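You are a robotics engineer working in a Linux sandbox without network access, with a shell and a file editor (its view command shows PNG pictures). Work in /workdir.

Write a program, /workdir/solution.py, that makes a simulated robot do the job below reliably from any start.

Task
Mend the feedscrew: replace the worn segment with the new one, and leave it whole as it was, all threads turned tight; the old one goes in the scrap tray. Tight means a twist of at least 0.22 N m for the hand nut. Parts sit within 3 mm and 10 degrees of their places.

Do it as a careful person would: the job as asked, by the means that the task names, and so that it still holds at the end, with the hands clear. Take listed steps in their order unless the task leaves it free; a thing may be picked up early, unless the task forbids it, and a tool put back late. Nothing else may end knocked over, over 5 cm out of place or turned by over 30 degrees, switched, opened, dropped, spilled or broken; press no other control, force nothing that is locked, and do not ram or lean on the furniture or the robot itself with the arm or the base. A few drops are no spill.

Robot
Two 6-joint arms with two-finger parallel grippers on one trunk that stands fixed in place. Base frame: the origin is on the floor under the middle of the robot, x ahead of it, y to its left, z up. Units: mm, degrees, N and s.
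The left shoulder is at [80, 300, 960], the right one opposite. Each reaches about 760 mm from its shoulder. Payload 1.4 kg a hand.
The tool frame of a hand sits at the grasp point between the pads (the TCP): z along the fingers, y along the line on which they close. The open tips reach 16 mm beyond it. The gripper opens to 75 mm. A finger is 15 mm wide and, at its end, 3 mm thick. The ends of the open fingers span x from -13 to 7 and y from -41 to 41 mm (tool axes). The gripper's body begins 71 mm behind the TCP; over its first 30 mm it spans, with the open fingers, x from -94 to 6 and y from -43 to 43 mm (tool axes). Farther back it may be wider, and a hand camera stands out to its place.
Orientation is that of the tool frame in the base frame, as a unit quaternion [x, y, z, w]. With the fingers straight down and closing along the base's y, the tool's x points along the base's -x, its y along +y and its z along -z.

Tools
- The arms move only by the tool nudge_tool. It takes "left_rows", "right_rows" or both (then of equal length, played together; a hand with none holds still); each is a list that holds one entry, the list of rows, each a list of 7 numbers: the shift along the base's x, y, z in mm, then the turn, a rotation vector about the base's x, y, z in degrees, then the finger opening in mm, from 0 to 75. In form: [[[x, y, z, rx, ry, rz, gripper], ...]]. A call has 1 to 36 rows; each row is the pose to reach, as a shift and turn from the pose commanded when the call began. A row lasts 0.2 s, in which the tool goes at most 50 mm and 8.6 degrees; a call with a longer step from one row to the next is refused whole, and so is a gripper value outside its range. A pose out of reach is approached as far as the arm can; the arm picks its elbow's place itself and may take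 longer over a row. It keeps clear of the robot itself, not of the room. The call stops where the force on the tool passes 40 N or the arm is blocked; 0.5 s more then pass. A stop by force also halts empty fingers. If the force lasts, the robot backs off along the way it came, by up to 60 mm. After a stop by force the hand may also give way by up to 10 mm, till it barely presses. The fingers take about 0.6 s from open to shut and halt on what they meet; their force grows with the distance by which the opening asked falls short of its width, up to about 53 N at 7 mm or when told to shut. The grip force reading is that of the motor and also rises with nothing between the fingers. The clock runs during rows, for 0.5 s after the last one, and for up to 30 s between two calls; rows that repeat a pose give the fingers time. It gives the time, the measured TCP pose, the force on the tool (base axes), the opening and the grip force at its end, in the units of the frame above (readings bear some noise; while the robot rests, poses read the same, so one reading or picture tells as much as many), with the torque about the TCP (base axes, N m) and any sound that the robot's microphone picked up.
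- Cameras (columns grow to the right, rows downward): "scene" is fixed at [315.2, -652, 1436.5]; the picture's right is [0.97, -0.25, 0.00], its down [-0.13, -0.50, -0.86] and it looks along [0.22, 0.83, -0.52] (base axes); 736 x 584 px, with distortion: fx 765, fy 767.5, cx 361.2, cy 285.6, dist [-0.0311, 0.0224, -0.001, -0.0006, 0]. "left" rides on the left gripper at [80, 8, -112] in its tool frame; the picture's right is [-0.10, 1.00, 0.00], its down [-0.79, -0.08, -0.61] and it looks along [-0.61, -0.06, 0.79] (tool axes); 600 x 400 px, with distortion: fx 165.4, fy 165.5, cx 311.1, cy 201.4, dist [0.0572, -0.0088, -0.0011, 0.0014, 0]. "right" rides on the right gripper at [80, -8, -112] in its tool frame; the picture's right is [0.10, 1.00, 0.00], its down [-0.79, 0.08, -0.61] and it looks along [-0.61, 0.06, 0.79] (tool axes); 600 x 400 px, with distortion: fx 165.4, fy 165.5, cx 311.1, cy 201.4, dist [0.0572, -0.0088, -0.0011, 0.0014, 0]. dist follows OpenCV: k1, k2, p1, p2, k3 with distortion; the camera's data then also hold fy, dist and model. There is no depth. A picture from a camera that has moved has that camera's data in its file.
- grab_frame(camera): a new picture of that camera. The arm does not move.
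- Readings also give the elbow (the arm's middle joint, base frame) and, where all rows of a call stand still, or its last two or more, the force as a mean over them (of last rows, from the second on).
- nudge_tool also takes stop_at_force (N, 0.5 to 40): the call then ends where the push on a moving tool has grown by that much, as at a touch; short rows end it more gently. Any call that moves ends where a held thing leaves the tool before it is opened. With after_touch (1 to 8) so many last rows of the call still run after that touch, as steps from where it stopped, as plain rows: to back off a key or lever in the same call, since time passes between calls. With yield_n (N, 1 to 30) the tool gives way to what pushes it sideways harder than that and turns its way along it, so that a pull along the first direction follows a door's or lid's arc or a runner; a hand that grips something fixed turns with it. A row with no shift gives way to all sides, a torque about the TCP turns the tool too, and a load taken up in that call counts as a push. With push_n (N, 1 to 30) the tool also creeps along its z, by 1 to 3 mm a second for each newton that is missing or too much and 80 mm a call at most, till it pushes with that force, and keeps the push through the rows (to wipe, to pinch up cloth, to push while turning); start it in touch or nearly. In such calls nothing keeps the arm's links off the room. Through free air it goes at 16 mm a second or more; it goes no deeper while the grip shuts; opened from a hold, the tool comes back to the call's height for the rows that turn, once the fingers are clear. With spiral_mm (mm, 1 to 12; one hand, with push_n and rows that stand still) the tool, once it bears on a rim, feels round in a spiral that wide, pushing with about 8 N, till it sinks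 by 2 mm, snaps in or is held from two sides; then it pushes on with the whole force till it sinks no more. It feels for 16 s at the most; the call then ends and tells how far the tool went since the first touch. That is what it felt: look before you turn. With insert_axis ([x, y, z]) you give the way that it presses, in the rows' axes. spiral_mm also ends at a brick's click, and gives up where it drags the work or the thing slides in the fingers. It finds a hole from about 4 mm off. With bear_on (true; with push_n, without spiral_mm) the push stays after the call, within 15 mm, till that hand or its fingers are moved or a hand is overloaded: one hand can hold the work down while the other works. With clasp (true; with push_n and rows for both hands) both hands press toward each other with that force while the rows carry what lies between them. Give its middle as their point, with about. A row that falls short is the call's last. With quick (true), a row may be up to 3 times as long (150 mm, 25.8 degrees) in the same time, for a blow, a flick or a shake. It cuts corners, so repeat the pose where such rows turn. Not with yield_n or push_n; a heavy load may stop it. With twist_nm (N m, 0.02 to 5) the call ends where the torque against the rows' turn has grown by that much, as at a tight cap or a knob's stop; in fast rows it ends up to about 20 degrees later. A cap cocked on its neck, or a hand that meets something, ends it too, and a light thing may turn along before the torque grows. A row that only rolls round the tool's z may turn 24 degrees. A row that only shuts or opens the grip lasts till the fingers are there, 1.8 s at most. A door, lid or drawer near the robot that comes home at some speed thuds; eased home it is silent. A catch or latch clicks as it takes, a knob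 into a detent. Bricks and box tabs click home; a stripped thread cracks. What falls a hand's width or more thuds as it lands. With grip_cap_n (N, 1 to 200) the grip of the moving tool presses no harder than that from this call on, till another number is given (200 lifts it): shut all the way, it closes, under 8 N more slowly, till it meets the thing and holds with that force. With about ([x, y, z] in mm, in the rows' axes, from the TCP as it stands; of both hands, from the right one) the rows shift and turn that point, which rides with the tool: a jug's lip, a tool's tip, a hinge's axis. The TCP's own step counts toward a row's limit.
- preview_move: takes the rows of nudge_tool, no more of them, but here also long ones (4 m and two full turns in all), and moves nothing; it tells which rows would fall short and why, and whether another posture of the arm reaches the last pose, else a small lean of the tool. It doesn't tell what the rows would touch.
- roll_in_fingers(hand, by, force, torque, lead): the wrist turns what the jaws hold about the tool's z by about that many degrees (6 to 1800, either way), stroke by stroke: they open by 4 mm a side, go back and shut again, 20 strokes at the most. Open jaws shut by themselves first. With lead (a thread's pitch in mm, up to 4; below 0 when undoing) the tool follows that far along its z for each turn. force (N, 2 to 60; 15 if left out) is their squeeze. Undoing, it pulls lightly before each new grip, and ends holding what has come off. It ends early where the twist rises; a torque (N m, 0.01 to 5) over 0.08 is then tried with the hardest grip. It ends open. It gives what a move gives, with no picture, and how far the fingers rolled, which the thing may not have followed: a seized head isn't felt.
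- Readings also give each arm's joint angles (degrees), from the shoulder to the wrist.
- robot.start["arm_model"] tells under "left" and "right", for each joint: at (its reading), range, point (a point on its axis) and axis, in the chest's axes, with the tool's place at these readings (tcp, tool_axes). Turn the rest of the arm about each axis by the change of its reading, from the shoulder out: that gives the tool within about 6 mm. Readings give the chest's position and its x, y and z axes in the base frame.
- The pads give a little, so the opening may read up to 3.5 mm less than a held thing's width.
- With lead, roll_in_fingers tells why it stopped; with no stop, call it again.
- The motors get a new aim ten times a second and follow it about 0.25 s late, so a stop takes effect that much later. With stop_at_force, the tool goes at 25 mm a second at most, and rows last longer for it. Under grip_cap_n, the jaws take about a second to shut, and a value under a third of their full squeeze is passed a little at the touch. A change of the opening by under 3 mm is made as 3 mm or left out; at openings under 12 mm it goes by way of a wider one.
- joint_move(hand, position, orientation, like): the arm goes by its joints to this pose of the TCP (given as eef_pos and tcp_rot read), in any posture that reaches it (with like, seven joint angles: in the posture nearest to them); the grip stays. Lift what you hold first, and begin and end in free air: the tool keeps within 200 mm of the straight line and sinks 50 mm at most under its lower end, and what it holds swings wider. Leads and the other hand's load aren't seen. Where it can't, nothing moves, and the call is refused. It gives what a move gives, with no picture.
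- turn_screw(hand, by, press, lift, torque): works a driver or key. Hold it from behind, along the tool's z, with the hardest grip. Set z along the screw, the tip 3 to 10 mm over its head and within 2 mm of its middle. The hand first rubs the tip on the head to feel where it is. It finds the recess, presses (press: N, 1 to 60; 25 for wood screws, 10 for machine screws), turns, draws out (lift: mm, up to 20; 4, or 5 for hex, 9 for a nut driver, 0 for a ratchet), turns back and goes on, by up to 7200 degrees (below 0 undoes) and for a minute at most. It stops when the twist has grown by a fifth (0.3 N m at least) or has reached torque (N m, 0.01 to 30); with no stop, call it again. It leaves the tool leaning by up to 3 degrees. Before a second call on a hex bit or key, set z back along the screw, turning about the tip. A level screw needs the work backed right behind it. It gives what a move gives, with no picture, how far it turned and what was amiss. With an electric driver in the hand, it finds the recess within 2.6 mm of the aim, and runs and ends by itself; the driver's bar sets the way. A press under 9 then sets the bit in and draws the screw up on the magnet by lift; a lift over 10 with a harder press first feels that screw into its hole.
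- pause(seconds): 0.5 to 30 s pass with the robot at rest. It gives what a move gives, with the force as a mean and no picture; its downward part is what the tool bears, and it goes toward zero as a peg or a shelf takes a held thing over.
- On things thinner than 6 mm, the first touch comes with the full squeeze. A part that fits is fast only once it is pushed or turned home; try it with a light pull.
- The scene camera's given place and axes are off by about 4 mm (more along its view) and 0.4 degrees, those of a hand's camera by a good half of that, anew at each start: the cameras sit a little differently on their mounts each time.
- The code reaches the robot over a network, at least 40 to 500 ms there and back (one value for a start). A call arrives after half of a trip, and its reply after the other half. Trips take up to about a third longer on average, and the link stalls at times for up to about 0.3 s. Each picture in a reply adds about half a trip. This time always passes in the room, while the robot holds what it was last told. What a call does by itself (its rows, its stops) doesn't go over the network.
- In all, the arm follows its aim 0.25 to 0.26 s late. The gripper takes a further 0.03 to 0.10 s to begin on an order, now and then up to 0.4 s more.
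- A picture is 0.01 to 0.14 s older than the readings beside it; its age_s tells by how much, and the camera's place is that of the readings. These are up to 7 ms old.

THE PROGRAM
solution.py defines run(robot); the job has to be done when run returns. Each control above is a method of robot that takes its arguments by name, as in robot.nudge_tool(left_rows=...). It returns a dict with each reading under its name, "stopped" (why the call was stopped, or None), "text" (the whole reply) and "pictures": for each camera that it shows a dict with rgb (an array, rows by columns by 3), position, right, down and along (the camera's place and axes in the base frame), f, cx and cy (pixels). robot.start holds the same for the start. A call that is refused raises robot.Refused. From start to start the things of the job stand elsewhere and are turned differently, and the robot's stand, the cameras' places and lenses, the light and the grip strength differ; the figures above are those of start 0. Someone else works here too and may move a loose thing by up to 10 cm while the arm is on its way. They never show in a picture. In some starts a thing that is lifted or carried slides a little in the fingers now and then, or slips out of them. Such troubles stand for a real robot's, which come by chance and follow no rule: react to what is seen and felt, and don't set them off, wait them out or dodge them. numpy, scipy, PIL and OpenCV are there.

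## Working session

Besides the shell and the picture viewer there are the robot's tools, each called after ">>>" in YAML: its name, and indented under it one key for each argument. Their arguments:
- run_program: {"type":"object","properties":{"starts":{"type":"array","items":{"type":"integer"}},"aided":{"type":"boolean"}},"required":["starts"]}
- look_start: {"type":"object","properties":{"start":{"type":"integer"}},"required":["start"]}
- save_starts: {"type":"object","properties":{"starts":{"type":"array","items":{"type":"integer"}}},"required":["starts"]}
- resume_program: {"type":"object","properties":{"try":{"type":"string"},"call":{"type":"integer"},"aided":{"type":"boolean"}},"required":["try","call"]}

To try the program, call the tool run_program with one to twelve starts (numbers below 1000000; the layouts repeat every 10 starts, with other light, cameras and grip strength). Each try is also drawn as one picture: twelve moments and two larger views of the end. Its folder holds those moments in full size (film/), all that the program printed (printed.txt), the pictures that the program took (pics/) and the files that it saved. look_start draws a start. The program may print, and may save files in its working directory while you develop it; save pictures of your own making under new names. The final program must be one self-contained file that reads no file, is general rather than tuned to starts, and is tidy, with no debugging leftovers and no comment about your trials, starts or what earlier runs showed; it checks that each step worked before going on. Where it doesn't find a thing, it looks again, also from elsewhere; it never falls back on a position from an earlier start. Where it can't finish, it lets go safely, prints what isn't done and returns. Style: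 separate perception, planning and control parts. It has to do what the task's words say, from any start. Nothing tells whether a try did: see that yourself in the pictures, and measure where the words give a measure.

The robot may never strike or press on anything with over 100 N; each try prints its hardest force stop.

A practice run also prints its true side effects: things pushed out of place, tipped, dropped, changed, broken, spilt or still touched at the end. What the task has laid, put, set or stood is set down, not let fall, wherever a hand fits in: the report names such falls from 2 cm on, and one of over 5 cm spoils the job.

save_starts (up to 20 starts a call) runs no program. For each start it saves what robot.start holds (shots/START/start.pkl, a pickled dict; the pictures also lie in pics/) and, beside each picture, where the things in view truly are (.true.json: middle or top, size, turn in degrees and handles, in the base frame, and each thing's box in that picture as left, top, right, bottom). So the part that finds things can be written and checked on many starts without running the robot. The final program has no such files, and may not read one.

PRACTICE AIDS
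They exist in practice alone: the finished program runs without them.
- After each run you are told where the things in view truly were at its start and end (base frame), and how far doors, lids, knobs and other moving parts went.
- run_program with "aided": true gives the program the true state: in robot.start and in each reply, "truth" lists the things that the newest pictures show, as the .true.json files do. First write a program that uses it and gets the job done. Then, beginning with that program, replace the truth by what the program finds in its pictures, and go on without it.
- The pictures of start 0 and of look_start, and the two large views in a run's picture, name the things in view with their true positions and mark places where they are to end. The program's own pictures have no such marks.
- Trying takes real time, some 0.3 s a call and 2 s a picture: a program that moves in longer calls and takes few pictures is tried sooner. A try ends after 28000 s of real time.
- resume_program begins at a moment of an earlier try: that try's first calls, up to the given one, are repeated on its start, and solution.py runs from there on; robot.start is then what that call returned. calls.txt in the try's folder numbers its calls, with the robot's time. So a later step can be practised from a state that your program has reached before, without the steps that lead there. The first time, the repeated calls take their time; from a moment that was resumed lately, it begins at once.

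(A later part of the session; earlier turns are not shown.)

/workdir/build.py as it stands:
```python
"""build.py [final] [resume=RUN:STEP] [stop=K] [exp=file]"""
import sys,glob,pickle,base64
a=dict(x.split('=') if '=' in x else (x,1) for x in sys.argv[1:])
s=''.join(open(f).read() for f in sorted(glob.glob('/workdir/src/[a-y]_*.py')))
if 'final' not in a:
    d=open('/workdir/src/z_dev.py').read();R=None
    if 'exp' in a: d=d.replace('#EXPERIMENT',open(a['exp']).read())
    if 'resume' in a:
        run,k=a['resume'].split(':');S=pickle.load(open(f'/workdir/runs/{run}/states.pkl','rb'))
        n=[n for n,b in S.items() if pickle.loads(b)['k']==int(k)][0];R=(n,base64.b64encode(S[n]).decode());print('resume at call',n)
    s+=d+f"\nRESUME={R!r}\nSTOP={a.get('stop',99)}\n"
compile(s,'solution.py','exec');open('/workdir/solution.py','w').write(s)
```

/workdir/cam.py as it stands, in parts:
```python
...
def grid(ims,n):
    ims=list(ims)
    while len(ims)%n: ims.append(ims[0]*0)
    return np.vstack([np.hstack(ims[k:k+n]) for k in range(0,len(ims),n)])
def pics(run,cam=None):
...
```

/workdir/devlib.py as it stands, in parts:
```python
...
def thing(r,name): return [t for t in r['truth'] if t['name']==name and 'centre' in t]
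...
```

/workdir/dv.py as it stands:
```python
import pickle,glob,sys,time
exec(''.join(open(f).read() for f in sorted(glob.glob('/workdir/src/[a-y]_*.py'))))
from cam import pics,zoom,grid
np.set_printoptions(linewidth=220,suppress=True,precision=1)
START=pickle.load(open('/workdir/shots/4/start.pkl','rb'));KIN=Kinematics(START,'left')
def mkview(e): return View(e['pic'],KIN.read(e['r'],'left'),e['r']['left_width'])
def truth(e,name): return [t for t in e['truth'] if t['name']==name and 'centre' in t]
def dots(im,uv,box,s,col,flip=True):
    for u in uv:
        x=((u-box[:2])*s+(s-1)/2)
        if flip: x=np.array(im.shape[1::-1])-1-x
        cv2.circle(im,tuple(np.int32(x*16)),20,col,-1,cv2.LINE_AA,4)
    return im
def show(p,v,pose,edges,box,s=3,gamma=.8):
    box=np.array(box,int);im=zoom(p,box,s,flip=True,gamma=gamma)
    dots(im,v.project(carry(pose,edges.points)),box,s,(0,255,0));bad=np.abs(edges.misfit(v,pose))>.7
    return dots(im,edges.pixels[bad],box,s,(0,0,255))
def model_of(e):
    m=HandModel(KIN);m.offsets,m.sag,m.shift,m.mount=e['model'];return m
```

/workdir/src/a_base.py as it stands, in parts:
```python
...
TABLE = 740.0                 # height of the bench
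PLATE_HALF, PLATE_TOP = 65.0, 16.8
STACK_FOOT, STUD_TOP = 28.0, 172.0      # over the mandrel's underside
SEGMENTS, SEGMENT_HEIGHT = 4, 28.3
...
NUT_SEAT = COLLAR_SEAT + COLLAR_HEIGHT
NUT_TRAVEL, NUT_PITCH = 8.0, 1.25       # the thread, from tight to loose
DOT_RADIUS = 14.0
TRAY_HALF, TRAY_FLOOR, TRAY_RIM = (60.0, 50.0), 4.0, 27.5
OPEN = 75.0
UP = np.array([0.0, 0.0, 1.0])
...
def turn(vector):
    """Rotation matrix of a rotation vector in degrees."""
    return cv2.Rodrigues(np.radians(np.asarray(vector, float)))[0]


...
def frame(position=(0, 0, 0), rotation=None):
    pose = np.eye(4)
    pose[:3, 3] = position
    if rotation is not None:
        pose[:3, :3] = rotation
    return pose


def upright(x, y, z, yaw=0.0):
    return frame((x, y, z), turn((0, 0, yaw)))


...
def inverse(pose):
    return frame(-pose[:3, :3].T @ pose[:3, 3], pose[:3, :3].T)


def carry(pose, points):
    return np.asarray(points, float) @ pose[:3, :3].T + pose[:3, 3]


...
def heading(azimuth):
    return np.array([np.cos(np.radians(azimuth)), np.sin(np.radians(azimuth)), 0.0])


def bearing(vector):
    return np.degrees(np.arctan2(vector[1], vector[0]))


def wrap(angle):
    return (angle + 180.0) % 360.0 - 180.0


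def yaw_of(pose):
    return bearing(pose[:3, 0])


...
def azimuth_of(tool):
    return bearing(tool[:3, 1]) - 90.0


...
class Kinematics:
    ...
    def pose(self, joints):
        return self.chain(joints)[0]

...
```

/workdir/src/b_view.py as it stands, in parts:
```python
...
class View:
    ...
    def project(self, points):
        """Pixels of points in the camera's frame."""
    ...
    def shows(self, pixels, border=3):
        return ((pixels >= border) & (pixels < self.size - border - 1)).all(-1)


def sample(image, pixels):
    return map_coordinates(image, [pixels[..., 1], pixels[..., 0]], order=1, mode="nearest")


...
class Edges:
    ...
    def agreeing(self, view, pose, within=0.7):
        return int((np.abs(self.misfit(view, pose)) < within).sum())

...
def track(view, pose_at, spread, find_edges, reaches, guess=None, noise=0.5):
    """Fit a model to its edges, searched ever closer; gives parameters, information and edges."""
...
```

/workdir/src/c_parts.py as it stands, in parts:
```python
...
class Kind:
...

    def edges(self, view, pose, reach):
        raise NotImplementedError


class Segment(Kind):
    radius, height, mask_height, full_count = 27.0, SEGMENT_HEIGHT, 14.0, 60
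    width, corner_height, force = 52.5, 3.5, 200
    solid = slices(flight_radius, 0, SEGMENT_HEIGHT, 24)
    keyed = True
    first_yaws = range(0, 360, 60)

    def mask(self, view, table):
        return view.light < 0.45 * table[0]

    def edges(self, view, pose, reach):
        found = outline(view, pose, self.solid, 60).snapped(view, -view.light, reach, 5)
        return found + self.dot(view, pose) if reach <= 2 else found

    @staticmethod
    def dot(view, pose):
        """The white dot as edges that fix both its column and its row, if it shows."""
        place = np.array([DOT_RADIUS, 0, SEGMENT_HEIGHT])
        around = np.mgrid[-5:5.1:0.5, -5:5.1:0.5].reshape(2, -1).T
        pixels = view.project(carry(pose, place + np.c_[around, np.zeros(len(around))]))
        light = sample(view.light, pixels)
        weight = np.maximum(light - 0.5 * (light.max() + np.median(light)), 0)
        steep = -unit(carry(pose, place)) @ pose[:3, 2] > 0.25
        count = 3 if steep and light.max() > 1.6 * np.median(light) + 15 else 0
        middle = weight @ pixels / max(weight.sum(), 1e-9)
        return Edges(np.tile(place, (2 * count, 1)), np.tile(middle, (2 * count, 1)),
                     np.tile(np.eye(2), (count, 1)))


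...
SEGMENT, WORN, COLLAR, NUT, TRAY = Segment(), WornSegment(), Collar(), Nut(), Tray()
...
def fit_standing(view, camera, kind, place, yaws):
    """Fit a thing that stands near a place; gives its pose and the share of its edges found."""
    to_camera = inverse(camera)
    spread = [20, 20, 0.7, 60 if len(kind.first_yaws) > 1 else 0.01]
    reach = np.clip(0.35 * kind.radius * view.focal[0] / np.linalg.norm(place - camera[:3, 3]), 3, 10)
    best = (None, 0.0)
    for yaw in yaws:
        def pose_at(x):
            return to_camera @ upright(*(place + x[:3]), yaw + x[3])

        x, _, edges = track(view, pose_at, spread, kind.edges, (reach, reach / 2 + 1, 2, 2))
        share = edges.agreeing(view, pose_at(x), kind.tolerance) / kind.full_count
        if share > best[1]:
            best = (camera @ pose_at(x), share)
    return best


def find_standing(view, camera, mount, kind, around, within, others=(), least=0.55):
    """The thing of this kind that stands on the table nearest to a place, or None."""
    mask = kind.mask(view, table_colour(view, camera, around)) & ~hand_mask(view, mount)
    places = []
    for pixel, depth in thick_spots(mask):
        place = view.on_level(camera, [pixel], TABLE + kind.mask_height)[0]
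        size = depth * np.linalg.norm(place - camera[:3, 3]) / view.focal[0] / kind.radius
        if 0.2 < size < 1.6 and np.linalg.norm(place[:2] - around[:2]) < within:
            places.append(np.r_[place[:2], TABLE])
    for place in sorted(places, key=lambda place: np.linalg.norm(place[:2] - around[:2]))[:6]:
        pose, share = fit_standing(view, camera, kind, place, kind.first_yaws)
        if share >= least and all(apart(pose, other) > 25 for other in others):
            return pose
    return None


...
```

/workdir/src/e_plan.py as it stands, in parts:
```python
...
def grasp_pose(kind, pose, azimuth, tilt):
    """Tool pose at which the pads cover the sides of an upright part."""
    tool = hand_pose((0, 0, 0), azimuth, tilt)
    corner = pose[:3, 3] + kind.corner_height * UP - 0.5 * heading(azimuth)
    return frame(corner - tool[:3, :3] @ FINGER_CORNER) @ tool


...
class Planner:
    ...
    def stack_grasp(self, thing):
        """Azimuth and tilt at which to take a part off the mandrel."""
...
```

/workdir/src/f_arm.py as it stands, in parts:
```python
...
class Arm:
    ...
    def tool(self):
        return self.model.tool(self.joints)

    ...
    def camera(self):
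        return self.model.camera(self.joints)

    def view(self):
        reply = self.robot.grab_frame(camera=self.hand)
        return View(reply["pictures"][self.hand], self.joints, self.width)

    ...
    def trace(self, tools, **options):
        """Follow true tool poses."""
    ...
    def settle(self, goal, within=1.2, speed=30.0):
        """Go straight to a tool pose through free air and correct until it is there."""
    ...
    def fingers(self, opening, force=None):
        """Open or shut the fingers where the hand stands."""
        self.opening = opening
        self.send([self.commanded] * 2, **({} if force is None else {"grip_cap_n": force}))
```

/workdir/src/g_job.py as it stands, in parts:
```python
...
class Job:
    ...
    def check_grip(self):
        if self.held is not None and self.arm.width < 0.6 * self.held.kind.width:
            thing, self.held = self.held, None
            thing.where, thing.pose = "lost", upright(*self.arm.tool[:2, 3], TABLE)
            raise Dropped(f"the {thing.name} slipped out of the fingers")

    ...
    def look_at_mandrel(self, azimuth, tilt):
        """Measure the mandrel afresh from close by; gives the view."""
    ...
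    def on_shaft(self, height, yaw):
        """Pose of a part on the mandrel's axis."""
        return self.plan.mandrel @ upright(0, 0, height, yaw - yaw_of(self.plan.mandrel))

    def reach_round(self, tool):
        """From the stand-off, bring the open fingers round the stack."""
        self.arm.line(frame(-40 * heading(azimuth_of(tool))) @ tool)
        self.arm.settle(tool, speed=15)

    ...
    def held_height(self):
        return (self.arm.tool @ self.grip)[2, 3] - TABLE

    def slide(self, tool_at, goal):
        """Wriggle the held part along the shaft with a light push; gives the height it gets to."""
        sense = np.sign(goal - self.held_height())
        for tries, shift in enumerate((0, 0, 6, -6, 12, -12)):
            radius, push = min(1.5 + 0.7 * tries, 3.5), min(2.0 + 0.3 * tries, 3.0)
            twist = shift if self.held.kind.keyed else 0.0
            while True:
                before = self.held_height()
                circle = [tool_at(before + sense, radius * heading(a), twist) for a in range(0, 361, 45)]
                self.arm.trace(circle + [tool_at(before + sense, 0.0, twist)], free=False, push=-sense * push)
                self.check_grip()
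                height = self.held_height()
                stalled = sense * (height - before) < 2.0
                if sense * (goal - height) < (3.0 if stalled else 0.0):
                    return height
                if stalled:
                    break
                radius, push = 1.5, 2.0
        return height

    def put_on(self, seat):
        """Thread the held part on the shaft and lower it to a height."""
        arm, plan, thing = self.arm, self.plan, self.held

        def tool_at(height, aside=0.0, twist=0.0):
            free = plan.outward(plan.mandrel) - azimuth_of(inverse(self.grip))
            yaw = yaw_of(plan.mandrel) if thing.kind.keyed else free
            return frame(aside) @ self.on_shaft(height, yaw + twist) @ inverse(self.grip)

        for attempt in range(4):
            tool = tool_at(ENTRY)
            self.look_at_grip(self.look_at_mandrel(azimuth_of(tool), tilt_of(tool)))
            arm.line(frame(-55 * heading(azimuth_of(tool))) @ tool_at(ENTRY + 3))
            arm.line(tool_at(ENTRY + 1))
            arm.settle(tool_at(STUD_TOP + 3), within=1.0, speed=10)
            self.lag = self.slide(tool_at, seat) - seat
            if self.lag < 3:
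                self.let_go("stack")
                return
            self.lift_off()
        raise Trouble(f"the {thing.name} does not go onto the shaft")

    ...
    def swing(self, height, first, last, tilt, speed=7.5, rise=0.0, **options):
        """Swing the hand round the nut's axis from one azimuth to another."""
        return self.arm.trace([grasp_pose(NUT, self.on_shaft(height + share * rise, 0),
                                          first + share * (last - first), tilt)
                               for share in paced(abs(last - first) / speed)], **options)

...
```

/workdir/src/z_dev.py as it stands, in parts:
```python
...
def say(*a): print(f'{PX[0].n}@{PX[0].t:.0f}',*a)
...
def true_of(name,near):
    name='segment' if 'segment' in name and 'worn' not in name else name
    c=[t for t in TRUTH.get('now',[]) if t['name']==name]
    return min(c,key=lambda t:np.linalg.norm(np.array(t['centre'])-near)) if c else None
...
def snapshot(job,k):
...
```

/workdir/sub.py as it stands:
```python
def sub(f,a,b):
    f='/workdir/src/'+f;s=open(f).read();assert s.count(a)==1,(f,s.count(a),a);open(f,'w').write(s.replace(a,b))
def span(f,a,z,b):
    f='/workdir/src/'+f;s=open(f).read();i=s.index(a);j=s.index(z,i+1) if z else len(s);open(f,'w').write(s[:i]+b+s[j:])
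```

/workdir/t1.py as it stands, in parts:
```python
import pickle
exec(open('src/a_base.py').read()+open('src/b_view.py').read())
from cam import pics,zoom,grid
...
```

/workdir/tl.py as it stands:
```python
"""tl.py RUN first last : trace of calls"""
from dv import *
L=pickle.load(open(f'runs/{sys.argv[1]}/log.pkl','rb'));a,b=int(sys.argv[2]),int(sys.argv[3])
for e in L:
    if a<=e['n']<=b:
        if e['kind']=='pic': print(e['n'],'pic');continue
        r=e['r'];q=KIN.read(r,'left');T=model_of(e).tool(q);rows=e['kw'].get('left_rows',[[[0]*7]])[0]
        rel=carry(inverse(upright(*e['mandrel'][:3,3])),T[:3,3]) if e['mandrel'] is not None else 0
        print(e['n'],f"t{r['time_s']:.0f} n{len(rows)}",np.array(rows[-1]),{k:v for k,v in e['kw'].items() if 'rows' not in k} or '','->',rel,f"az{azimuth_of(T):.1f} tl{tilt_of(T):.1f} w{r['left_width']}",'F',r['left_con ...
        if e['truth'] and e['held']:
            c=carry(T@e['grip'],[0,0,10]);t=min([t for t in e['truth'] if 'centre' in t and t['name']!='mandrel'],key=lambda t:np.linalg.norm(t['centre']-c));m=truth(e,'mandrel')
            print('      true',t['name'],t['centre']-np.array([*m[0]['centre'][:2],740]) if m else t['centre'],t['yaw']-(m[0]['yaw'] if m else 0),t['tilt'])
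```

>>> resume_program:
  try: "013_start21"
  call: 193
  aided: true

```text
start 21: the program ran to its end; ended at 630 s after 95 calls; force stops 0; side effects: screw segment is still touched; picture: runs/018_start21/film.png
truly, at the start (base frame, mm): mandrel middle [517.0, 212.0, 826.0], turned -93.0 degrees; segment middle [517.0, 212.0, 782.0], turned -93.0 degrees; segment middle [536.0, 382.0, 754.0], turned -64.0 degrees; segment middle [517.0, 212.0, 839.0], turned -93.0 degrees; segment middle [517.0, 212.0, 867.0], turned -93.0 degrees; end collar middle [517.0, 212.0, 889.0], turned -93.0 degrees; hand nut middle [517.0, 212.0, 909.0], turned -93.0 degrees; worn segment middle [517.0, 212.0, 810.0], turned -93.0 degrees; scrap tray top [621.0, 6.0, 744.0], turned -83.0 degrees; lab beaker middle [550.0, -460.0, 917.0], turned -90.0 degrees; green plug middle [707.0, 435.0, 747.0], turned -180.0 degrees; scrap tray middle [621.0, 6.0, 754.0], turned -83.0 degrees; top left counter drawer middle [622.0, -520.0, 744.0], slid to 0.0 (shut 0.0, open 445.0); yellow plug middle [749.0, 427.0, 747.0], turned 0.0 degrees; lab bottle middle [720.0, -350.0, 938.0], turned -90.0 degrees; cap middle [720.0, -350.0, 999.0], turned -90.0 degrees
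truly, at the end (base frame, mm): mandrel middle [518.0, 212.0, 826.0], turned -93.0 degrees; segment middle [518.0, 212.0, 782.0], turned -93.0 degrees; segment middle [518.0, 212.0, 810.0], turned -91.0 degrees; segment middle [518.0, 212.0, 839.0], turned -91.0 degrees; segment middle [518.0, 212.0, 877.0], turned -95.0 degrees; end collar middle [438.0, 359.0, 748.0], turned -73.0 degrees; hand nut middle [430.0, 61.0, 752.0], turned 116.0 degrees; worn segment middle [619.0, 9.0, 758.0], turned -108.0 degrees; scrap tray top [621.0, 6.0, 744.0], turned -83.0 degrees; scrap tray middle [621.0, 6.0, 754.0], turned -83.0 degrees; green plug middle [707.0, 435.0, 747.0], turned -180.0 degrees; lab beaker middle [550.0, -460.0, 917.0], turned -90.0 degrees; yellow plug middle [749.0, 427.0, 747.0], turned 0.0 degrees; leaflet middle [867.0, 148.0, 873.0], turned -90.0 degrees
truly, parts that move: top left counter drawer slides from 0 (shut) to 445 (open) mm: 0 at the start, 0 to 0 on the way, 0 at the end
193@425 == 12 mount new segment
195@430  look new segment True [535.5 383.9] err [-0.5  1.9  1.6] yaw -2 tilt 0
199@436  shut new segment True w 52.5 az 5 seen [ 0.4 -0.1 -0.4] [-1.   3.6 -1. ]
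202@441  mandrel err [-0.8 -0.9  0.3] yaw 0 tilt 0
202@441  grip change [-1.7 -0.   1.3] [-0.7 -2.8 -0.6] sh 0.68 err [-0.9 -0.2 -0.2] yaw -2 tilt 1
225@500  let go stack [508.3 214.2 815.5]
225@500  put on lag 1.0 [('man', 826, -93), ('seg', 782, -93), ('seg', 810, -91)]
226@502 == 13 mount segment 3
228@506  look segment 3 True [429.7 -35.1] err [-1.3 -2.1  3.1] yaw -2 tilt 0
233@512  shut segment 3 True w 52.5 az 1 seen [-0.1 -0.2 -2.3] [-2.3  0.4 -4.1]
236@518  mandrel err [-0.3  1.3 -0.5] yaw 0 tilt 0
236@518  grip change [-0.8 -0.2  1.2] [-0.7  0.1 -1.8] sh 0.78 err [-0.8  1.5 -1. ] yaw -2 tilt 1
254@561  let go stack [511.  213.6 843.7]
254@561  put on lag 0.5 [('man', 826, -93), ('seg', 782, -93), ('seg', 810, -91), ('seg', 839, -91)]
255@563 == 14 mount segment 4
257@565  look segment 4 True [443.9 472.6] err [-1.1  1.6  2. ] yaw -10 tilt 0
263@573  shut segment 4 True w 52.5 az -0 seen [-1.4 -0.1 -1.2] [-4.7 -0.4 -7.5]
266@578  mandrel err [-0.4 -0.8 -0.6] yaw -0 tilt 0
266@578  grip change [-0.5 -0.3  0.9] [-0.7  0.2 -1.9] sh 0.63 err [-2.2 -0.6 -1.7] yaw -11 tilt 1
Traceback (most recent call last):
  File "solution.py", line 1636, in g
    r=f(self,*a,**k);after(self,r,*a);return r
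  File "solution.py", line 1530, in put_on
    self.lift_off()
    ~~~~~~~~~~~~~^^
  File "solution.py", line 1472, in lift_off
    raise Trouble(f"the {self.held.name} sticks on the shaft")
<run_path>.Trouble: the segment 4 sticks on the shaft
288@630 end cpu 3
```

```bash
cd /workdir; python tl.py 018_start21 269 288 | cut -c1-200 | sed 's/\[[^]]*\]  ->/->/' | paste - - | cut -c1-190; cat > t2.py <<'E'
from dv import *
P={e['n']:e for e in pics('018_start21')}
ims=[]
for n in (195,228,257):
    e=P[n];v=mkview(e);m=model_of(e);c=m.camera(v.joints)
    ax=carry(m.tool(v.joints),[0,0,0]);t=min(truth(e,'segment'),key=lambda t:np.linalg.norm(t['centre']-ax))
    T=upright(*t['centre'][:2],740,t['yaw']-90);pose,sh=fit_standing(v,c,SEGMENT,T[:3,3],[t['yaw']-90]);print(pose[:3,3]-T[:3,3],wrap(yaw_of(pose)-yaw_of(T)),sh,len(SEGMENT.dot(v,inverse(c)@pose)))
    u=v.project(carry(inverse(c)@T,[0,0,14])).astype(int)
    ims.append(show(e['pic'],v,inverse(c)@pose,SEGMENT.edges(v,inverse(c)@pose,2),np.r_[u-[40,35],u+[40,35]],7,.6))
cv2.imwrite('v/a.png',grid(ims,3))
E
python t2.py
```

```text
269 t583 n4 -> [ -3.9   0.4 194.9] az-0.3 tl34.8 w52.5 F [-0.7, 0.6, 1.0] Mz 0.0 	      true segment [  0.  -2. 189.] 10.0 1
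270 t584 n4 -> [ -3.1   0.4 192.8] az-0.3 tl34.5 w52.5 F [-4.1, 1.7, -0.9] Mz 0.01 	      true segment [  1.  -2. 186.] 10.0 1
271 t586 n4 -> [ -3.   -0.1 193.3] az-0.5 tl34.7 w52.5 F [2.3, -0.3, -0.1] Mz 0.04 	      true segment [  1.  -2. 187.] 10.0 1
272 t587 n4 -> [ -2.9   0.3 193.4] az-0.4 tl34.7 w52.5 F [1.7, -0.4, -1.3] Mz 0.02 	      true segment [  1.  -2. 187.] 10.0 1
273 t588 n4 -> [ -2.    0.1 195.3] az-0.3 tl35.1 w52.5 F [4.0, -0.7, -0.9] Mz -0.01 	      true segment [  2.  -2. 189.] 10.0 1
274 t591 n11 -> [ -8.4   0.9 181.9] az-0.5 tl33.0 w52.5 F [-0.4, -0.1, -1.8] Mz 0.01 	      true segment [ -4.  -2. 176.] 10.0 2
275 t594 n11 -> [ -6.1   1.1 172.8] az-0.5 tl33.4 w52.2 F [4.4, -1.5, 0.5] Mz 0.0 	      true segment [ -2.  -1. 167.] 10.0 1
276 t597 n11 -> [ -5.3   1.7 169.8] az-0.3 tl34.4 w52.2 F [4.4, -1.7, 1.2] Mz 0.03 	      true segment [ -1.   0. 164.] 11.0 1
277 t599 n11 -> [ -5.3   1.7 167.1] az-0.4 tl34.4 w52.2 F [3.9, -0.8, 1.7] Mz 0.02 	      true segment [ -1.   0. 162.] 10.0 2
278 t602 n11 -> [ -5.2   1.5 165.4] az-0.3 tl34.4 w52.2 F [3.4, -1.4, 1.8] Mz 0.03 	      true segment [ -1.   0. 160.] 11.0 2
279 t605 n11 -> [ -5.3   0.3 163.5] az-0.5 tl34.3 w52.2 F [4.2, -0.3, 2.0] Mz -0.02 	      true segment [ -1.   0. 158.] 11.0 2
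280 t608 n11 -> [ -5.3   0.1 163. ] az5.3 tl34.2 w52.2 F [2.4, -1.3, -0.9] Mz -0.05 	      true segment [ -1.   0. 157.] 16.0 2
281 t611 n12 -> [ -5.4   0.2 153.4] az-6.4 tl33.7 w52.0 F [5.4, 0.2, 0.8] Mz -0.02 	      true segment [  0.   0. 147.] 5.0 2
282 t614 n11 -> [ -5.1   2.1 149.2] az-6.2 tl34.4 w52.0 F [2.9, -1.7, 1.2] Mz 0.1 	      true segment [  0.   0. 144.] 5.0 2
283 t616 n11 -> [ -5.    1.8 146.8] az-6.5 tl34.3 w52.0 F [2.7, -1.0, 0.7] Mz 0.04 	      true segment [  0.   0. 141.] 4.0 2
284 t619 n11 -> [ -5.    1.7 145.7] az-6.6 tl34.4 w52.0 F [3.0, -0.6, 2.2] Mz 0.01 	      true segment [  0.   0. 140.] 4.0 2
285 t622 n13 -> [ -5.5  -0.1 145. ] az10.4 tl34.6 w52.0 F [3.6, -2.0, 3.3] Mz -0.13 	      true segment [ -1.   0. 140.] 21.0 1
286 t625 n13 -> [ -5.    1.8 142.7] az-12.6 tl34.4 w52.0 F [2.7, -0.6, 1.3] Mz 0.05 	      true segment [  0.   0. 137.] -2.0 2
287 t628 n11 -> [ -4.7   2.7 142.3] az-12.7 tl34.8 w52.0 F [2.3, -1.8, 1.0] Mz 0.04 	      true segment [  0.   0. 137.] -2.0 2
288 t630 n4 -> [ -4.5   2.4 143.2] az-13.0 tl34.8 w52.0 F [0.4, 0.3, -5.9] Mz 0.01 	      true segment [  0.   0. 137.] -2.0 2
[-0.5  1.9  1.4] -1.80258336761284 0.8333333333333334 6
[-1.3 -2.1  2.9] -2.1370383154157366 0.7166666666666667 6
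[-0.7  1.5  1.6] -1.067082608069768 0.8333333333333334 6
```

View /workdir/v/a.png

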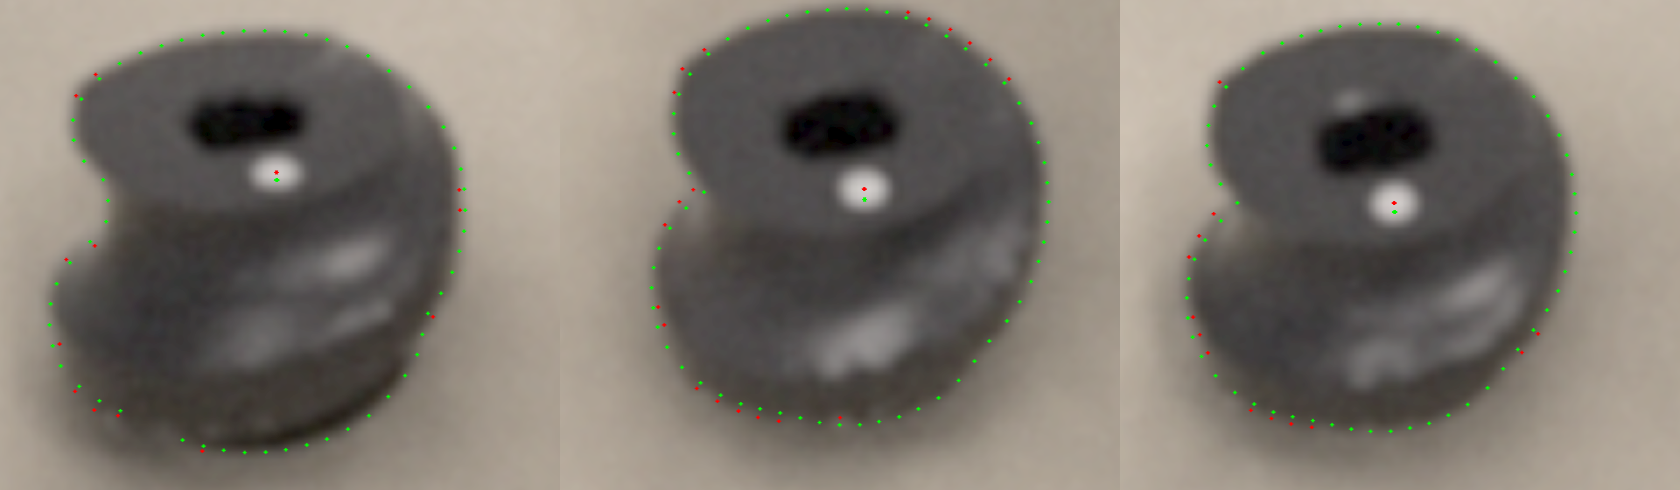

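```bash
cd /workdir; python - <<'E'
from sub import *
sub('a_base.py',"DOT_RADIUS = 14.0","DOT_RADIUS = 13.0")
sub('c_parts.py',"""    def edges(self, view, pose, reach):
        raise NotImplementedError
""","""    def edges(self, view, pose, reach):
        raise NotImplementedError

    def turn_to_mark(self, view, pose):
        \"\"\"By how much a mark on the thing says that the pose must be turned; None if none shows.\"\"\"
        return None
""")
sub('c_parts.py',"""    @staticmethod
    def dot(view, pose):""","""    def turn_to_mark(self, view, pose):
        ring = np.array([heading(a) for a in range(0, 360, 3)])
        light = np.max([sample(view.light, view.project(carry(pose, radius * ring + self.height * UP)))
                        for radius in DOT_RADIUS + np.array([-1.5, 0, 1.5])], axis=0)
        weight = np.maximum(light - 0.5 * (light.max() + np.median(light)), 0)
        middle = weight @ ring / max(weight.sum(), 1e-9)
        sharp = light.max() > 1.5 * np.median(light) + 15 and np.linalg.norm(middle) > 0.97
        return bearing(middle) if sharp else None

    @staticmethod
    def dot(view, pose):""")
span('c_parts.py',"    best = (None, 0.0)\n    for yaw in yaws:","def find_standing",'''
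    def fit(yaw):
        def pose_at(x):
            return to_camera @ upright(*(place + x[:3]), yaw + x[3])

        x, _, edges = track(view, pose_at, spread, kind.edges, (reach, reach / 2 + 1, 2, 2))
        return camera @ pose_at(x), edges.agreeing(view, pose_at(x), kind.tolerance) / kind.full_count

    pose, share = max(map(fit, yaws), key=lambda found: found[1])
    to_mark = kind.turn_to_mark(view, to_camera @ pose)
    if to_mark is not None and abs(to_mark) > 2:
        place, spread[3] = np.r_[pose[:2, 3], TABLE], 2
        marked = fit(yaw_of(pose) + to_mark)
        if marked[1] > share - 0.15:
            return marked
    return pose, share


''')
span('g_job.py',"    def slide(","    def put_on(",'''    def slide(self, tool_at, goal):
        """Wriggle the held part along the shaft with a light push; gives the height it gets to."""
        sense = np.sign(goal - self.held_height())
        twists = itertools.cycle((0, 0, 6, -6, 12, -12) if self.held.kind.keyed else (0,))
        twist, stalls, lean = next(twists), 0, 0.0
        while True:
            before = self.held_height()
            radius, push = min(1.5 + 0.7 * stalls, 3.5), min(2.0 + 0.3 * stalls, 3.0)
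            circle = [tool_at(before + sense, radius * heading(a), lean * heading(90 - a) + twist * UP)
                      for a in range(0, 361, 45)]
            self.arm.trace(circle + [tool_at(before + sense, 0.0, twist * UP)], free=False, push=-sense * push)
            self.check_grip()
            height = self.held_height()
            gain = sense * (height - before)
            stalls = stalls + 1 if gain < 2.0 else 0
            if sense * (goal - height) < (3.0 if stalls else 0.0) or stalls > 6:
                return height
            if gain < 4.0 and height < SHOULDER - 8:
                lean = 2.5
            if stalls:
                twist = next(twists)

''')
sub('g_job.py',"def tool_at(height, aside=0.0, twist=0.0):","def tool_at(height, aside=0.0, swing=(0, 0, 0)):")
sub('g_job.py',"            return frame(aside) @ self.on_shaft(height, yaw + twist) @ inverse(self.grip)",
"""            pose = self.on_shaft(height, yaw)
            middle = carry(pose, 0.5 * thing.kind.height * UP)
            return frame(middle + aside, turn(swing)) @ frame(-middle) @ pose @ inverse(self.grip)""")
sub('a_base.py',"STACK_FOOT, STUD_TOP = 28.0, 172.0      #","STACK_FOOT, SHOULDER, STUD_TOP = 28.0, 155.0, 172.0     #")
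E
python build.py resume=018_start21:14
```

```text
resume at call 255
```

>>> resume_program:
  try: "018_start21"
  call: 255
  aided: true

```text
start 21: the program ran to its end; ended at 674 s after 68 calls; force stops 0; side effects: none; picture: runs/019_start21/film.png
truly, at the start (base frame, mm): mandrel middle [517.0, 212.0, 826.0], turned -93.0 degrees; segment middle [517.0, 212.0, 782.0], turned -93.0 degrees; segment middle [536.0, 382.0, 754.0], turned -64.0 degrees; segment middle [517.0, 212.0, 839.0], turned -93.0 degrees; segment middle [517.0, 212.0, 867.0], turned -93.0 degrees; end collar middle [517.0, 212.0, 889.0], turned -93.0 degrees; hand nut middle [517.0, 212.0, 909.0], turned -93.0 degrees; worn segment middle [517.0, 212.0, 810.0], turned -93.0 degrees; scrap tray top [621.0, 6.0, 744.0], turned -83.0 degrees; lab beaker middle [550.0, -460.0, 917.0], turned -90.0 degrees; green plug middle [707.0, 435.0, 747.0], turned -180.0 degrees; scrap tray middle [621.0, 6.0, 754.0], turned -83.0 degrees; top left counter drawer middle [622.0, -520.0, 744.0], slid to 0.0 (shut 0.0, open 445.0); yellow plug middle [749.0, 427.0, 747.0], turned 0.0 degrees; lab bottle middle [720.0, -350.0, 938.0], turned -90.0 degrees; cap middle [720.0, -350.0, 999.0], turned -90.0 degrees
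truly, at the end (base frame, mm): mandrel middle [518.0, 212.0, 826.0], turned -93.0 degrees; segment middle [518.0, 212.0, 782.0], turned -93.0 degrees; segment middle [518.0, 212.0, 810.0], turned -91.0 degrees; segment middle [518.0, 212.0, 839.0], turned -91.0 degrees; segment middle [518.0, 212.0, 867.0], turned -92.0 degrees; end collar middle [517.0, 211.0, 889.0], turned -93.0 degrees; hand nut middle [518.0, 212.0, 917.0], turned 139.0 degrees; worn segment middle [619.0, 9.0, 758.0], turned -108.0 degrees; scrap tray top [621.0, 6.0, 744.0], turned -83.0 degrees; lab beaker middle [550.0, -460.0, 917.0], turned -90.0 degrees; scrap tray middle [621.0, 6.0, 754.0], turned -83.0 degrees; green plug middle [707.0, 435.0, 747.0], turned -180.0 degrees; yellow plug middle [749.0, 427.0, 747.0], turned 0.0 degrees; leaflet middle [867.0, 148.0, 873.0], turned -90.0 degrees
truly, parts that move: top left counter drawer slides from 0 (shut) to 445 (open) mm: 0 at the start, 0 to 0 on the way, 0 at the end
255@563 == 14 mount segment 4
257@565  look segment 4 True [444.2 472.6] err [-0.8  1.6  1.7] yaw 0 tilt 0
261@570  shut segment 4 True w 52.5 az -0 seen [-0.2 -0.2 -2.2] [-1.8  0.1 -3.3]
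264@575  mandrel err [-0.6 -1.  -0.6] yaw 0 tilt 0
264@575  grip change [ 0.4  0.  -0.4] [-0.8  1.  -1.2] sh 0.65 err [-1.1 -0.9 -1.7] yaw -0 tilt 2
279@605  let go stack [511.5 212.8 873.3]
279@605  put on lag -0.4 [('man', 826, -93), ('seg', 782, -93), ('seg', 810, -91), ('seg', 839, -91), ('seg', 867, -92)]
280@607 == 15 mount end collar
282@609  look end collar True [437.2 359.9] err [-0.8  0.9  0.6] yaw 163 tilt 0
287@615  shut end collar True w 36.5 az -0 seen [-1.7  0.3 -1.2] [-0.2 -0.2 -0. ]
290@619  mandrel err [-1.  -1.5 -0.2] yaw -0 tilt 0
290@619  grip change [-2.  -0.4  2.6] [ 0.3 -1.6  0. ] sh 0.72 err [-2.6 -0.4 -2. ] yaw 163 tilt 1
301@640  let go stack [509.4 213.1 898.3]
301@640  put on lag -1.2 [('man', 826, -93), ('seg', 782, -93), ('seg', 810, -91), ('seg', 839, -91), ('seg', 867, -92), ('end', 889, -93)]
302@642 == 16 mount hand nut
304@645  look hand nut True [431.1  56.8] err [ 1.1 -4.2  0.1] yaw -26 tilt 0
308@650  shut hand nut True w 36.5 az 1 seen [ 0.7 -0.4 -5. ] [ 0.3 -0.6  0. ]
311@654  mandrel err [-0.7  1.  -0.3] yaw 0 tilt 0
311@654  grip change [ 0.8 -0.  -0.4] [-0.2  1.1 -0. ] sh 0.46 err [ 1.7  1.  -3.3] yaw -27 tilt 1
322@672  let go stack [511.6 214.4 921.9]
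322@672  put on lag -3.2 [('man', 826, -93), ('seg', 782, -93), ('seg', 810, -91), ('seg', 839, -91), ('seg', 867, -92), ('end', 889, -93), ('han', 917, 139)]
323@674 == 17 tighten 
323@674 end cpu 2
```

```bash
cd /workdir; cat > x1.py <<'E'
def experiment(job):
    arm,plan,nut=job.arm,job.plan,job.nut
    azimuth,tilt=plan.stack_grasp(nut);arm.opening=OPEN
    job.look_at_mandrel(azimuth,tilt)
    low,high=plan.stroke(job.on_shaft(NUT_SEAT,0),tilt)
    height,rise=NUT_SEAT+NUT_TRAVEL,(high-low)/360*NUT_PITCH
    job.reach_round(grasp_pose(NUT,job.on_shaft(height,0),azimuth,tilt))
    def rep():
        t=true_of('hand nut',plan.mandrel[:3,3]);m=true_of('mandrel',plan.mandrel[:3,3]);return f"z{t['centre'][2]:.0f} y{t['yaw']:.0f} m{m['yaw']:.0f}"
    for stroke in range(18):
        arm.opening=56.
        job.swing(height,azimuth,high,tilt)
        arm.settle(grasp_pose(NUT,job.on_shaft(height,0),high,tilt),within=2.0)
        arm.fingers(0.,10)
        job.swing(height,high,low,tilt,rise=-rise,free=False,push=0.7)
        say(stroke,rep(),f'lag {wrap(azimuth_of(arm.tool)-low):.1f} Mz',arm.reply['left_moment'][2],'w',arm.width)
        azimuth,height=low,max(height-rise,NUT_SEAT)
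        arm.fingers(56.)
    job.az=(low,high,tilt);snapshot(job,50)
    return True
E
python build.py resume=019_start21:17 exp=x1.py
```

```text
resume at call 323
```

>>> resume_program:
  try: "019_start21"
  call: 323
  aided: true

```text
start 21: the program ran to its end; ended at 902 s after 78 calls; force stops 0; side effects: none; picture: runs/020_start21/film.png
truly, at the start (base frame, mm): mandrel middle [517.0, 212.0, 826.0], turned -93.0 degrees; segment middle [517.0, 212.0, 782.0], turned -93.0 degrees; segment middle [536.0, 382.0, 754.0], turned -64.0 degrees; segment middle [517.0, 212.0, 839.0], turned -93.0 degrees; segment middle [517.0, 212.0, 867.0], turned -93.0 degrees; end collar middle [517.0, 212.0, 889.0], turned -93.0 degrees; hand nut middle [517.0, 212.0, 909.0], turned -93.0 degrees; worn segment middle [517.0, 212.0, 810.0], turned -93.0 degrees; scrap tray top [621.0, 6.0, 744.0], turned -83.0 degrees; lab beaker middle [550.0, -460.0, 917.0], turned -90.0 degrees; green plug middle [707.0, 435.0, 747.0], turned -180.0 degrees; scrap tray middle [621.0, 6.0, 754.0], turned -83.0 degrees; top left counter drawer middle [622.0, -520.0, 744.0], slid to 0.0 (shut 0.0, open 445.0); yellow plug middle [749.0, 427.0, 747.0], turned 0.0 degrees; lab bottle middle [720.0, -350.0, 938.0], turned -90.0 degrees; cap middle [720.0, -350.0, 999.0], turned -90.0 degrees
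truly, at the end (base frame, mm): mandrel middle [518.0, 212.0, 826.0], turned -93.0 degrees; segment middle [518.0, 212.0, 782.0], turned -93.0 degrees; segment middle [518.0, 212.0, 810.0], turned -92.0 degrees; segment middle [518.0, 212.0, 839.0], turned -92.0 degrees; segment middle [518.0, 212.0, 867.0], turned -92.0 degrees; end collar middle [518.0, 211.0, 889.0], turned -93.0 degrees; hand nut middle [518.0, 212.0, 909.0], turned 145.0 degrees; worn segment middle [619.0, 9.0, 758.0], turned -108.0 degrees; scrap tray top [621.0, 6.0, 744.0], turned -83.0 degrees; scrap tray middle [621.0, 6.0, 754.0], turned -83.0 degrees; lab beaker middle [550.0, -460.0, 917.0], turned -90.0 degrees; green plug middle [707.0, 435.0, 747.0], turned -180.0 degrees; yellow plug middle [749.0, 427.0, 747.0], turned 0.0 degrees; leaflet middle [867.0, 148.0, 873.0], turned -90.0 degrees
truly, parts that move: top left counter drawer slides from 0 (shut) to 445 (open) mm: 0 at the start, 0 to 0 on the way, 0 at the end
325@676  mandrel err [-1.  -1.1 -0.5] yaw -0 tilt 0
332@691 0 z916 y19 m-93 lag 0.3 Mz 0.03 w 37.5
336@704 1 z916 y-99 m-93 lag 0.5 Mz 0.09 w 37.0
340@716 2 z915 y141 m-93 lag 0.7 Mz 0.06 w 37.2
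344@728 3 z915 y22 m-93 lag 0.5 Mz 0.06 w 37.2
348@741 4 z914 y-97 m-93 lag 0.8 Mz 0.07 w 36.8
352@753 5 z914 y143 m-93 lag 0.4 Mz 0.06 w 37.2
356@765 6 z914 y24 m-93 lag 0.5 Mz 0.04 w 37.5
360@777 7 z913 y-96 m-93 lag 0.8 Mz 0.03 w 37.0
364@790 8 z913 y145 m-93 lag 0.7 Mz 0.03 w 37.5
368@802 9 z912 y26 m-93 lag 0.8 Mz 0.06 w 37.2
372@814 10 z912 y-95 m-93 lag 0.5 Mz 0.07 w 37.0
376@827 11 z912 y145 m-93 lag 0.5 Mz 0.02 w 37.5
380@839 12 z911 y24 m-93 lag 0.7 Mz 0.03 w 37.5
384@851 13 z911 y-96 m-93 lag 0.8 Mz 0.04 w 37.0
388@864 14 z910 y145 m-93 lag 0.9 Mz 0.07 w 37.2
392@876 15 z910 y25 m-93 lag 0.5 Mz 0.1 w 37.5
396@888 16 z909 y-95 m-93 lag 0.9 Mz 0.11 w 36.8
400@900 17 z909 y145 m-93 lag 0.3 Mz 0.07 w 37.5
401@902 end cpu 2
```

```bash
cd /workdir; cat > x1.py <<'E'
def experiment(job):
    arm,plan,nut=job.arm,job.plan,job.nut
    low,high,tilt=job.az;height=NUT_SEAT;azimuth=low
    def rep():
        t=true_of('hand nut',plan.mandrel[:3,3]);m=true_of('mandrel',plan.mandrel[:3,3]);return f"y{t['yaw']:.0f} m{m['yaw']:.0f} {m['centre'][:2]}"
    hard=0
    for stroke in range(3):
        arm.opening=56.
        job.swing(height,azimuth,high,tilt)
        arm.settle(grasp_pose(NUT,job.on_shaft(height,0),high,tilt),within=1.0)
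        arm.fingers(0.,10);azimuth=high
        while azimuth>low+10 and hard<8:
            step=3 if hard else 10
            job.swing(height,azimuth,azimuth-step,tilt,free=False,speed=3);azimuth-=step
            lag=wrap(azimuth_of(arm.tool)-azimuth);hard+=lag>1.2 or hard>0
            say(f'{azimuth:.0f}',rep(),f'lag {lag:.1f} Mz',arm.reply['left_moment'][2],'w',arm.width,'F',arm.reply['left_contact_force'],arm.reply['left_gripper_force'])
        arm.fingers(56.)
        if hard>=8: break
    return True
E
python build.py resume=020_start21:50 exp=x1.py
```

```text
resume at call 401
```

>>> resume_program:
  try: "020_start21"
  call: 401
  aided: true

```text
start 21: the program ran to its end; ended at 923 s after 12 calls; force stops 0; side effects: none; picture: runs/021_start21/film.png
truly, at the start (base frame, mm): mandrel middle [517.0, 212.0, 826.0], turned -93.0 degrees; segment middle [517.0, 212.0, 782.0], turned -93.0 degrees; segment middle [536.0, 382.0, 754.0], turned -64.0 degrees; segment middle [517.0, 212.0, 839.0], turned -93.0 degrees; segment middle [517.0, 212.0, 867.0], turned -93.0 degrees; end collar middle [517.0, 212.0, 889.0], turned -93.0 degrees; hand nut middle [517.0, 212.0, 909.0], turned -93.0 degrees; worn segment middle [517.0, 212.0, 810.0], turned -93.0 degrees; scrap tray top [621.0, 6.0, 744.0], turned -83.0 degrees; lab beaker middle [550.0, -460.0, 917.0], turned -90.0 degrees; green plug middle [707.0, 435.0, 747.0], turned -180.0 degrees; scrap tray middle [621.0, 6.0, 754.0], turned -83.0 degrees; top left counter drawer middle [622.0, -520.0, 744.0], slid to 0.0 (shut 0.0, open 445.0); yellow plug middle [749.0, 427.0, 747.0], turned 0.0 degrees; lab bottle middle [720.0, -350.0, 938.0], turned -90.0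 degrees; cap middle [720.0, -350.0, 999.0], turned -90.0 degrees
truly, at the end (base frame, mm): mandrel middle [518.0, 212.0, 826.0], turned -93.0 degrees; segment middle [518.0, 212.0, 782.0], turned -93.0 degrees; segment middle [518.0, 212.0, 810.0], turned -92.0 degrees; segment middle [518.0, 212.0, 839.0], turned -92.0 degrees; segment middle [518.0, 212.0, 867.0], turned -92.0 degrees; end collar middle [518.0, 211.0, 889.0], turned -93.0 degrees; hand nut middle [518.0, 212.0, 909.0], turned 120.0 degrees; worn segment middle [619.0, 9.0, 758.0], turned -108.0 degrees; scrap tray top [621.0, 6.0, 744.0], turned -83.0 degrees; scrap tray middle [621.0, 6.0, 754.0], turned -83.0 degrees; lab beaker middle [550.0, -460.0, 917.0], turned -90.0 degrees; green plug middle [707.0, 435.0, 747.0], turned -180.0 degrees; yellow plug middle [749.0, 427.0, 747.0], turned 0.0 degrees; leaflet middle [867.0, 148.0, 873.0], turned -90.0 degrees
truly, parts that move: top left counter drawer slides from 0 (shut) to 445 (open) mm: 0 at the start, 0 to 0 on the way, 0 at the end
404@910 39 y137 m-93 [518.0, 212.0] lag 0.8 Mz 0.1 w 37.2 F [4.0, -3.5, 1.0] 10.7
405@912 29 y133 m-93 [518.0, 212.0] lag 1.4 Mz 0.2 w 37.0 F [3.5, -1.3, 0.5] 7.8
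406@914 26 y131 m-93 [518.0, 212.0] lag 1.3 Mz 0.21 w 37.0 F [5.3, -2.5, 0.3] 8.2
407@915 23 y128 m-93 [518.0, 212.0] lag 1.5 Mz 0.2 w 37.0 F [4.5, -1.9, 1.4] 8.6
408@916 20 y126 m-93 [518.0, 212.0] lag 1.8 Mz 0.24 w 37.0 F [3.8, -2.0, 1.0] 8.4
409@918 17 y124 m-93 [518.0, 212.0] lag 1.8 Mz 0.24 w 37.0 F [4.8, -1.1, 0.9] 8.9
410@919 14 y122 m-93 [518.0, 212.0] lag 2.0 Mz 0.27 w 37.0 F [3.1, -1.5, 0.1] 9.3
411@920 11 y121 m-93 [518.0, 212.0] lag 2.1 Mz 0.25 w 37.2 F [5.1, -0.7, 0.5] 9.8
412@922 8 y120 m-93 [518.0, 212.0] lag 1.9 Mz 0.28 w 37.2 F [4.3, -1.4, 1.0] 10.3
413@923 end cpu 0
```

```bash
cd /workdir; cat > x1.py <<'E'
def experiment(job):
    arm,plan,nut=job.arm,job.plan,job.nut
    low,high,tilt=job.az;height=NUT_SEAT;azimuth=low
    def rep():
        t=true_of('hand nut',plan.mandrel[:3,3]);m=true_of('mandrel',plan.mandrel[:3,3]);return f"y{t['yaw']:.0f} m{m['yaw']:.0f} {m['centre'][:2]}"
    for force in (25,200):
        arm.opening=56.
        job.swing(height,azimuth,high-10,tilt);azimuth=high-10
        arm.settle(grasp_pose(NUT,job.on_shaft(height,0),azimuth,tilt),within=1.0)
        arm.fingers(0.,force)
        for k in range(12):
            step=6
            job.swing(height,azimuth,azimuth-step,tilt,free=False,speed=3);azimuth-=step
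            lag=wrap(azimuth_of(arm.tool)-azimuth)
            say(f'{azimuth:.0f}',rep(),f'lag {lag:.1f} Mz',arm.reply['left_moment'][2],'w',arm.width,'F',arm.reply['left_contact_force'],arm.reply['left_gripper_force'])
        arm.fingers(56.)
    return True
E
python build.py resume=020_start21:50 exp=x1.py
```

```text
resume at call 401
```

>>> resume_program:
  try: "020_start21"
  call: 401
  aided: true

```text
start 21: the program ran to its end; ended at 952 s after 30 calls; force stops 0; side effects: none; picture: runs/022_start21/film.png
truly, at the start (base frame, mm): mandrel middle [517.0, 212.0, 826.0], turned -93.0 degrees; segment middle [517.0, 212.0, 782.0], turned -93.0 degrees; segment middle [536.0, 382.0, 754.0], turned -64.0 degrees; segment middle [517.0, 212.0, 839.0], turned -93.0 degrees; segment middle [517.0, 212.0, 867.0], turned -93.0 degrees; end collar middle [517.0, 212.0, 889.0], turned -93.0 degrees; hand nut middle [517.0, 212.0, 909.0], turned -93.0 degrees; worn segment middle [517.0, 212.0, 810.0], turned -93.0 degrees; scrap tray top [621.0, 6.0, 744.0], turned -83.0 degrees; lab beaker middle [550.0, -460.0, 917.0], turned -90.0 degrees; green plug middle [707.0, 435.0, 747.0], turned -180.0 degrees; scrap tray middle [621.0, 6.0, 754.0], turned -83.0 degrees; top left counter drawer middle [622.0, -520.0, 744.0], slid to 0.0 (shut 0.0, open 445.0); yellow plug middle [749.0, 427.0, 747.0], turned 0.0 degrees; lab bottle middle [720.0, -350.0, 938.0], turned -90.0 degrees; cap middle [720.0, -350.0, 999.0], turned -90.0 degrees
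truly, at the end (base frame, mm): mandrel middle [515.0, 213.0, 826.0], turned -99.0 degrees; segment middle [515.0, 213.0, 782.0], turned -99.0 degrees; segment middle [515.0, 213.0, 810.0], turned -98.0 degrees; segment middle [515.0, 213.0, 839.0], turned -98.0 degrees; segment middle [515.0, 213.0, 867.0], turned -99.0 degrees; end collar middle [515.0, 212.0, 889.0], turned -99.0 degrees; hand nut middle [515.0, 213.0, 909.0], turned 78.0 degrees; worn segment middle [619.0, 9.0, 758.0], turned -108.0 degrees; scrap tray top [621.0, 6.0, 744.0], turned -83.0 degrees; scrap tray middle [621.0, 6.0, 754.0], turned -83.0 degrees; lab beaker middle [550.0, -460.0, 917.0], turned -90.0 degrees; green plug middle [707.0, 435.0, 747.0], turned -180.0 degrees; yellow plug middle [749.0, 427.0, 747.0], turned 0.0 degrees; leaflet middle [867.0, 148.0, 873.0], turned -90.0 degrees
truly, parts that move: top left counter drawer slides from 0 (shut) to 445 (open) mm: 0 at the start, 0 to 0 on the way, 0 at the end
404@909 33 y140 m-93 [518.0, 212.0] lag 1.5 Mz 0.1 w 36.8 F [3.5, -3.0, 0.9] 20.9
405@911 27 y134 m-93 [518.0, 212.0] lag 1.1 Mz 0.16 w 36.8 F [5.1, -1.9, 1.1] 20.3
406@913 21 y129 m-93 [518.0, 212.0] lag 1.6 Mz 0.2 w 36.8 F [3.9, -1.2, 1.3] 20.8
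407@914 15 y123 m-93 [518.0, 212.0] lag 2.0 Mz 0.23 w 36.8 F [4.0, -1.6, 1.3] 21.0
408@916 9 y117 m-93 [518.0, 212.0] lag 2.1 Mz 0.39 w 37.0 F [4.2, -2.0, -0.5] 20.7
409@917 3 y112 m-93 [518.0, 212.0] lag 2.6 Mz 0.42 w 37.0 F [3.9, -0.5, 0.8] 20.4
410@919 -3 y107 m-93 [518.0, 212.0] lag 3.0 Mz 0.58 w 37.0 F [2.7, -2.7, 0.2] 21.0
411@920 -9 y105 m-93 [518.0, 212.0] lag 3.0 Mz 0.49 w 37.0 F [3.5, -0.8, 1.1] 22.0
412@922 -15 y105 m-93 [518.0, 212.0] lag 2.8 Mz 0.48 w 37.2 F [-3.0, -0.1, 0.4] 22.4
413@924 -21 y105 m-93 [518.0, 212.0] lag 1.6 Mz 0.29 w 37.0 F [-8.6, 1.3, 0.1] 21.2
414@925 -27 y105 m-93 [518.0, 212.0] lag 2.8 Mz 0.51 w 36.5 F [-4.4, -0.3, 0.1] 25.8
415@927 -33 y102 m-93 [518.0, 212.0] lag 3.9 Mz 0.65 w 36.5 F [-3.6, -1.2, 0.7] 25.4
419@934 33 y100 m-93 [518.0, 212.0] lag 3.3 Mz 0.58 w 37.0 F [3.8, -3.5, 0.2] 54.1
420@936 27 y95 m-93 [518.0, 212.0] lag 3.9 Mz 0.7 w 37.0 F [4.4, -3.7, 1.4] 54.0
421@937 21 y94 m-93 [518.0, 212.0] lag 3.7 Mz 0.59 w 36.8 F [4.3, -3.3, 0.4] 53.3
422@939 15 y94 m-93 [518.0, 212.0] lag 3.9 Mz 0.68 w 36.2 F [4.0, -3.2, 0.3] 50.7
423@940 9 y92 m-93 [518.0, 212.0] lag 5.1 Mz 0.86 w 36.2 F [4.7, -2.9, 0.1] 50.5
424@942 3 y88 m-94 [517.0, 212.0] lag 5.1 Mz 0.93 w 36.2 F [5.4, -3.5, -0.6] 50.9
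425@943 -3 y84 m-95 [517.0, 212.0] lag 6.4 Mz 1.18 w 36.5 F [4.1, -4.0, 0.6] 51.6
426@945 -9 y81 m-97 [516.0, 212.0] lag 6.1 Mz 1.07 w 36.8 F [1.7, -2.4, 0.6] 53.1
427@946 -15 y81 m-97 [516.0, 212.0] lag 4.3 Mz 0.81 w 37.0 F [-3.6, -1.0, -0.1] 53.8
428@948 -21 y80 m-97 [516.0, 212.0] lag 3.4 Mz 0.55 w 36.5 F [-1.9, -1.1, 0.3] 51.9
429@950 -27 y80 m-97 [516.0, 212.0] lag 4.7 Mz 0.92 w 36.2 F [-4.8, -2.5, -0.1] 50.9
430@951 -33 y78 m-99 [515.0, 213.0] lag 5.1 Mz 0.92 w 36.5 F [-5.4, -1.5, -0.1] 51.3
431@952 end cpu 0
```

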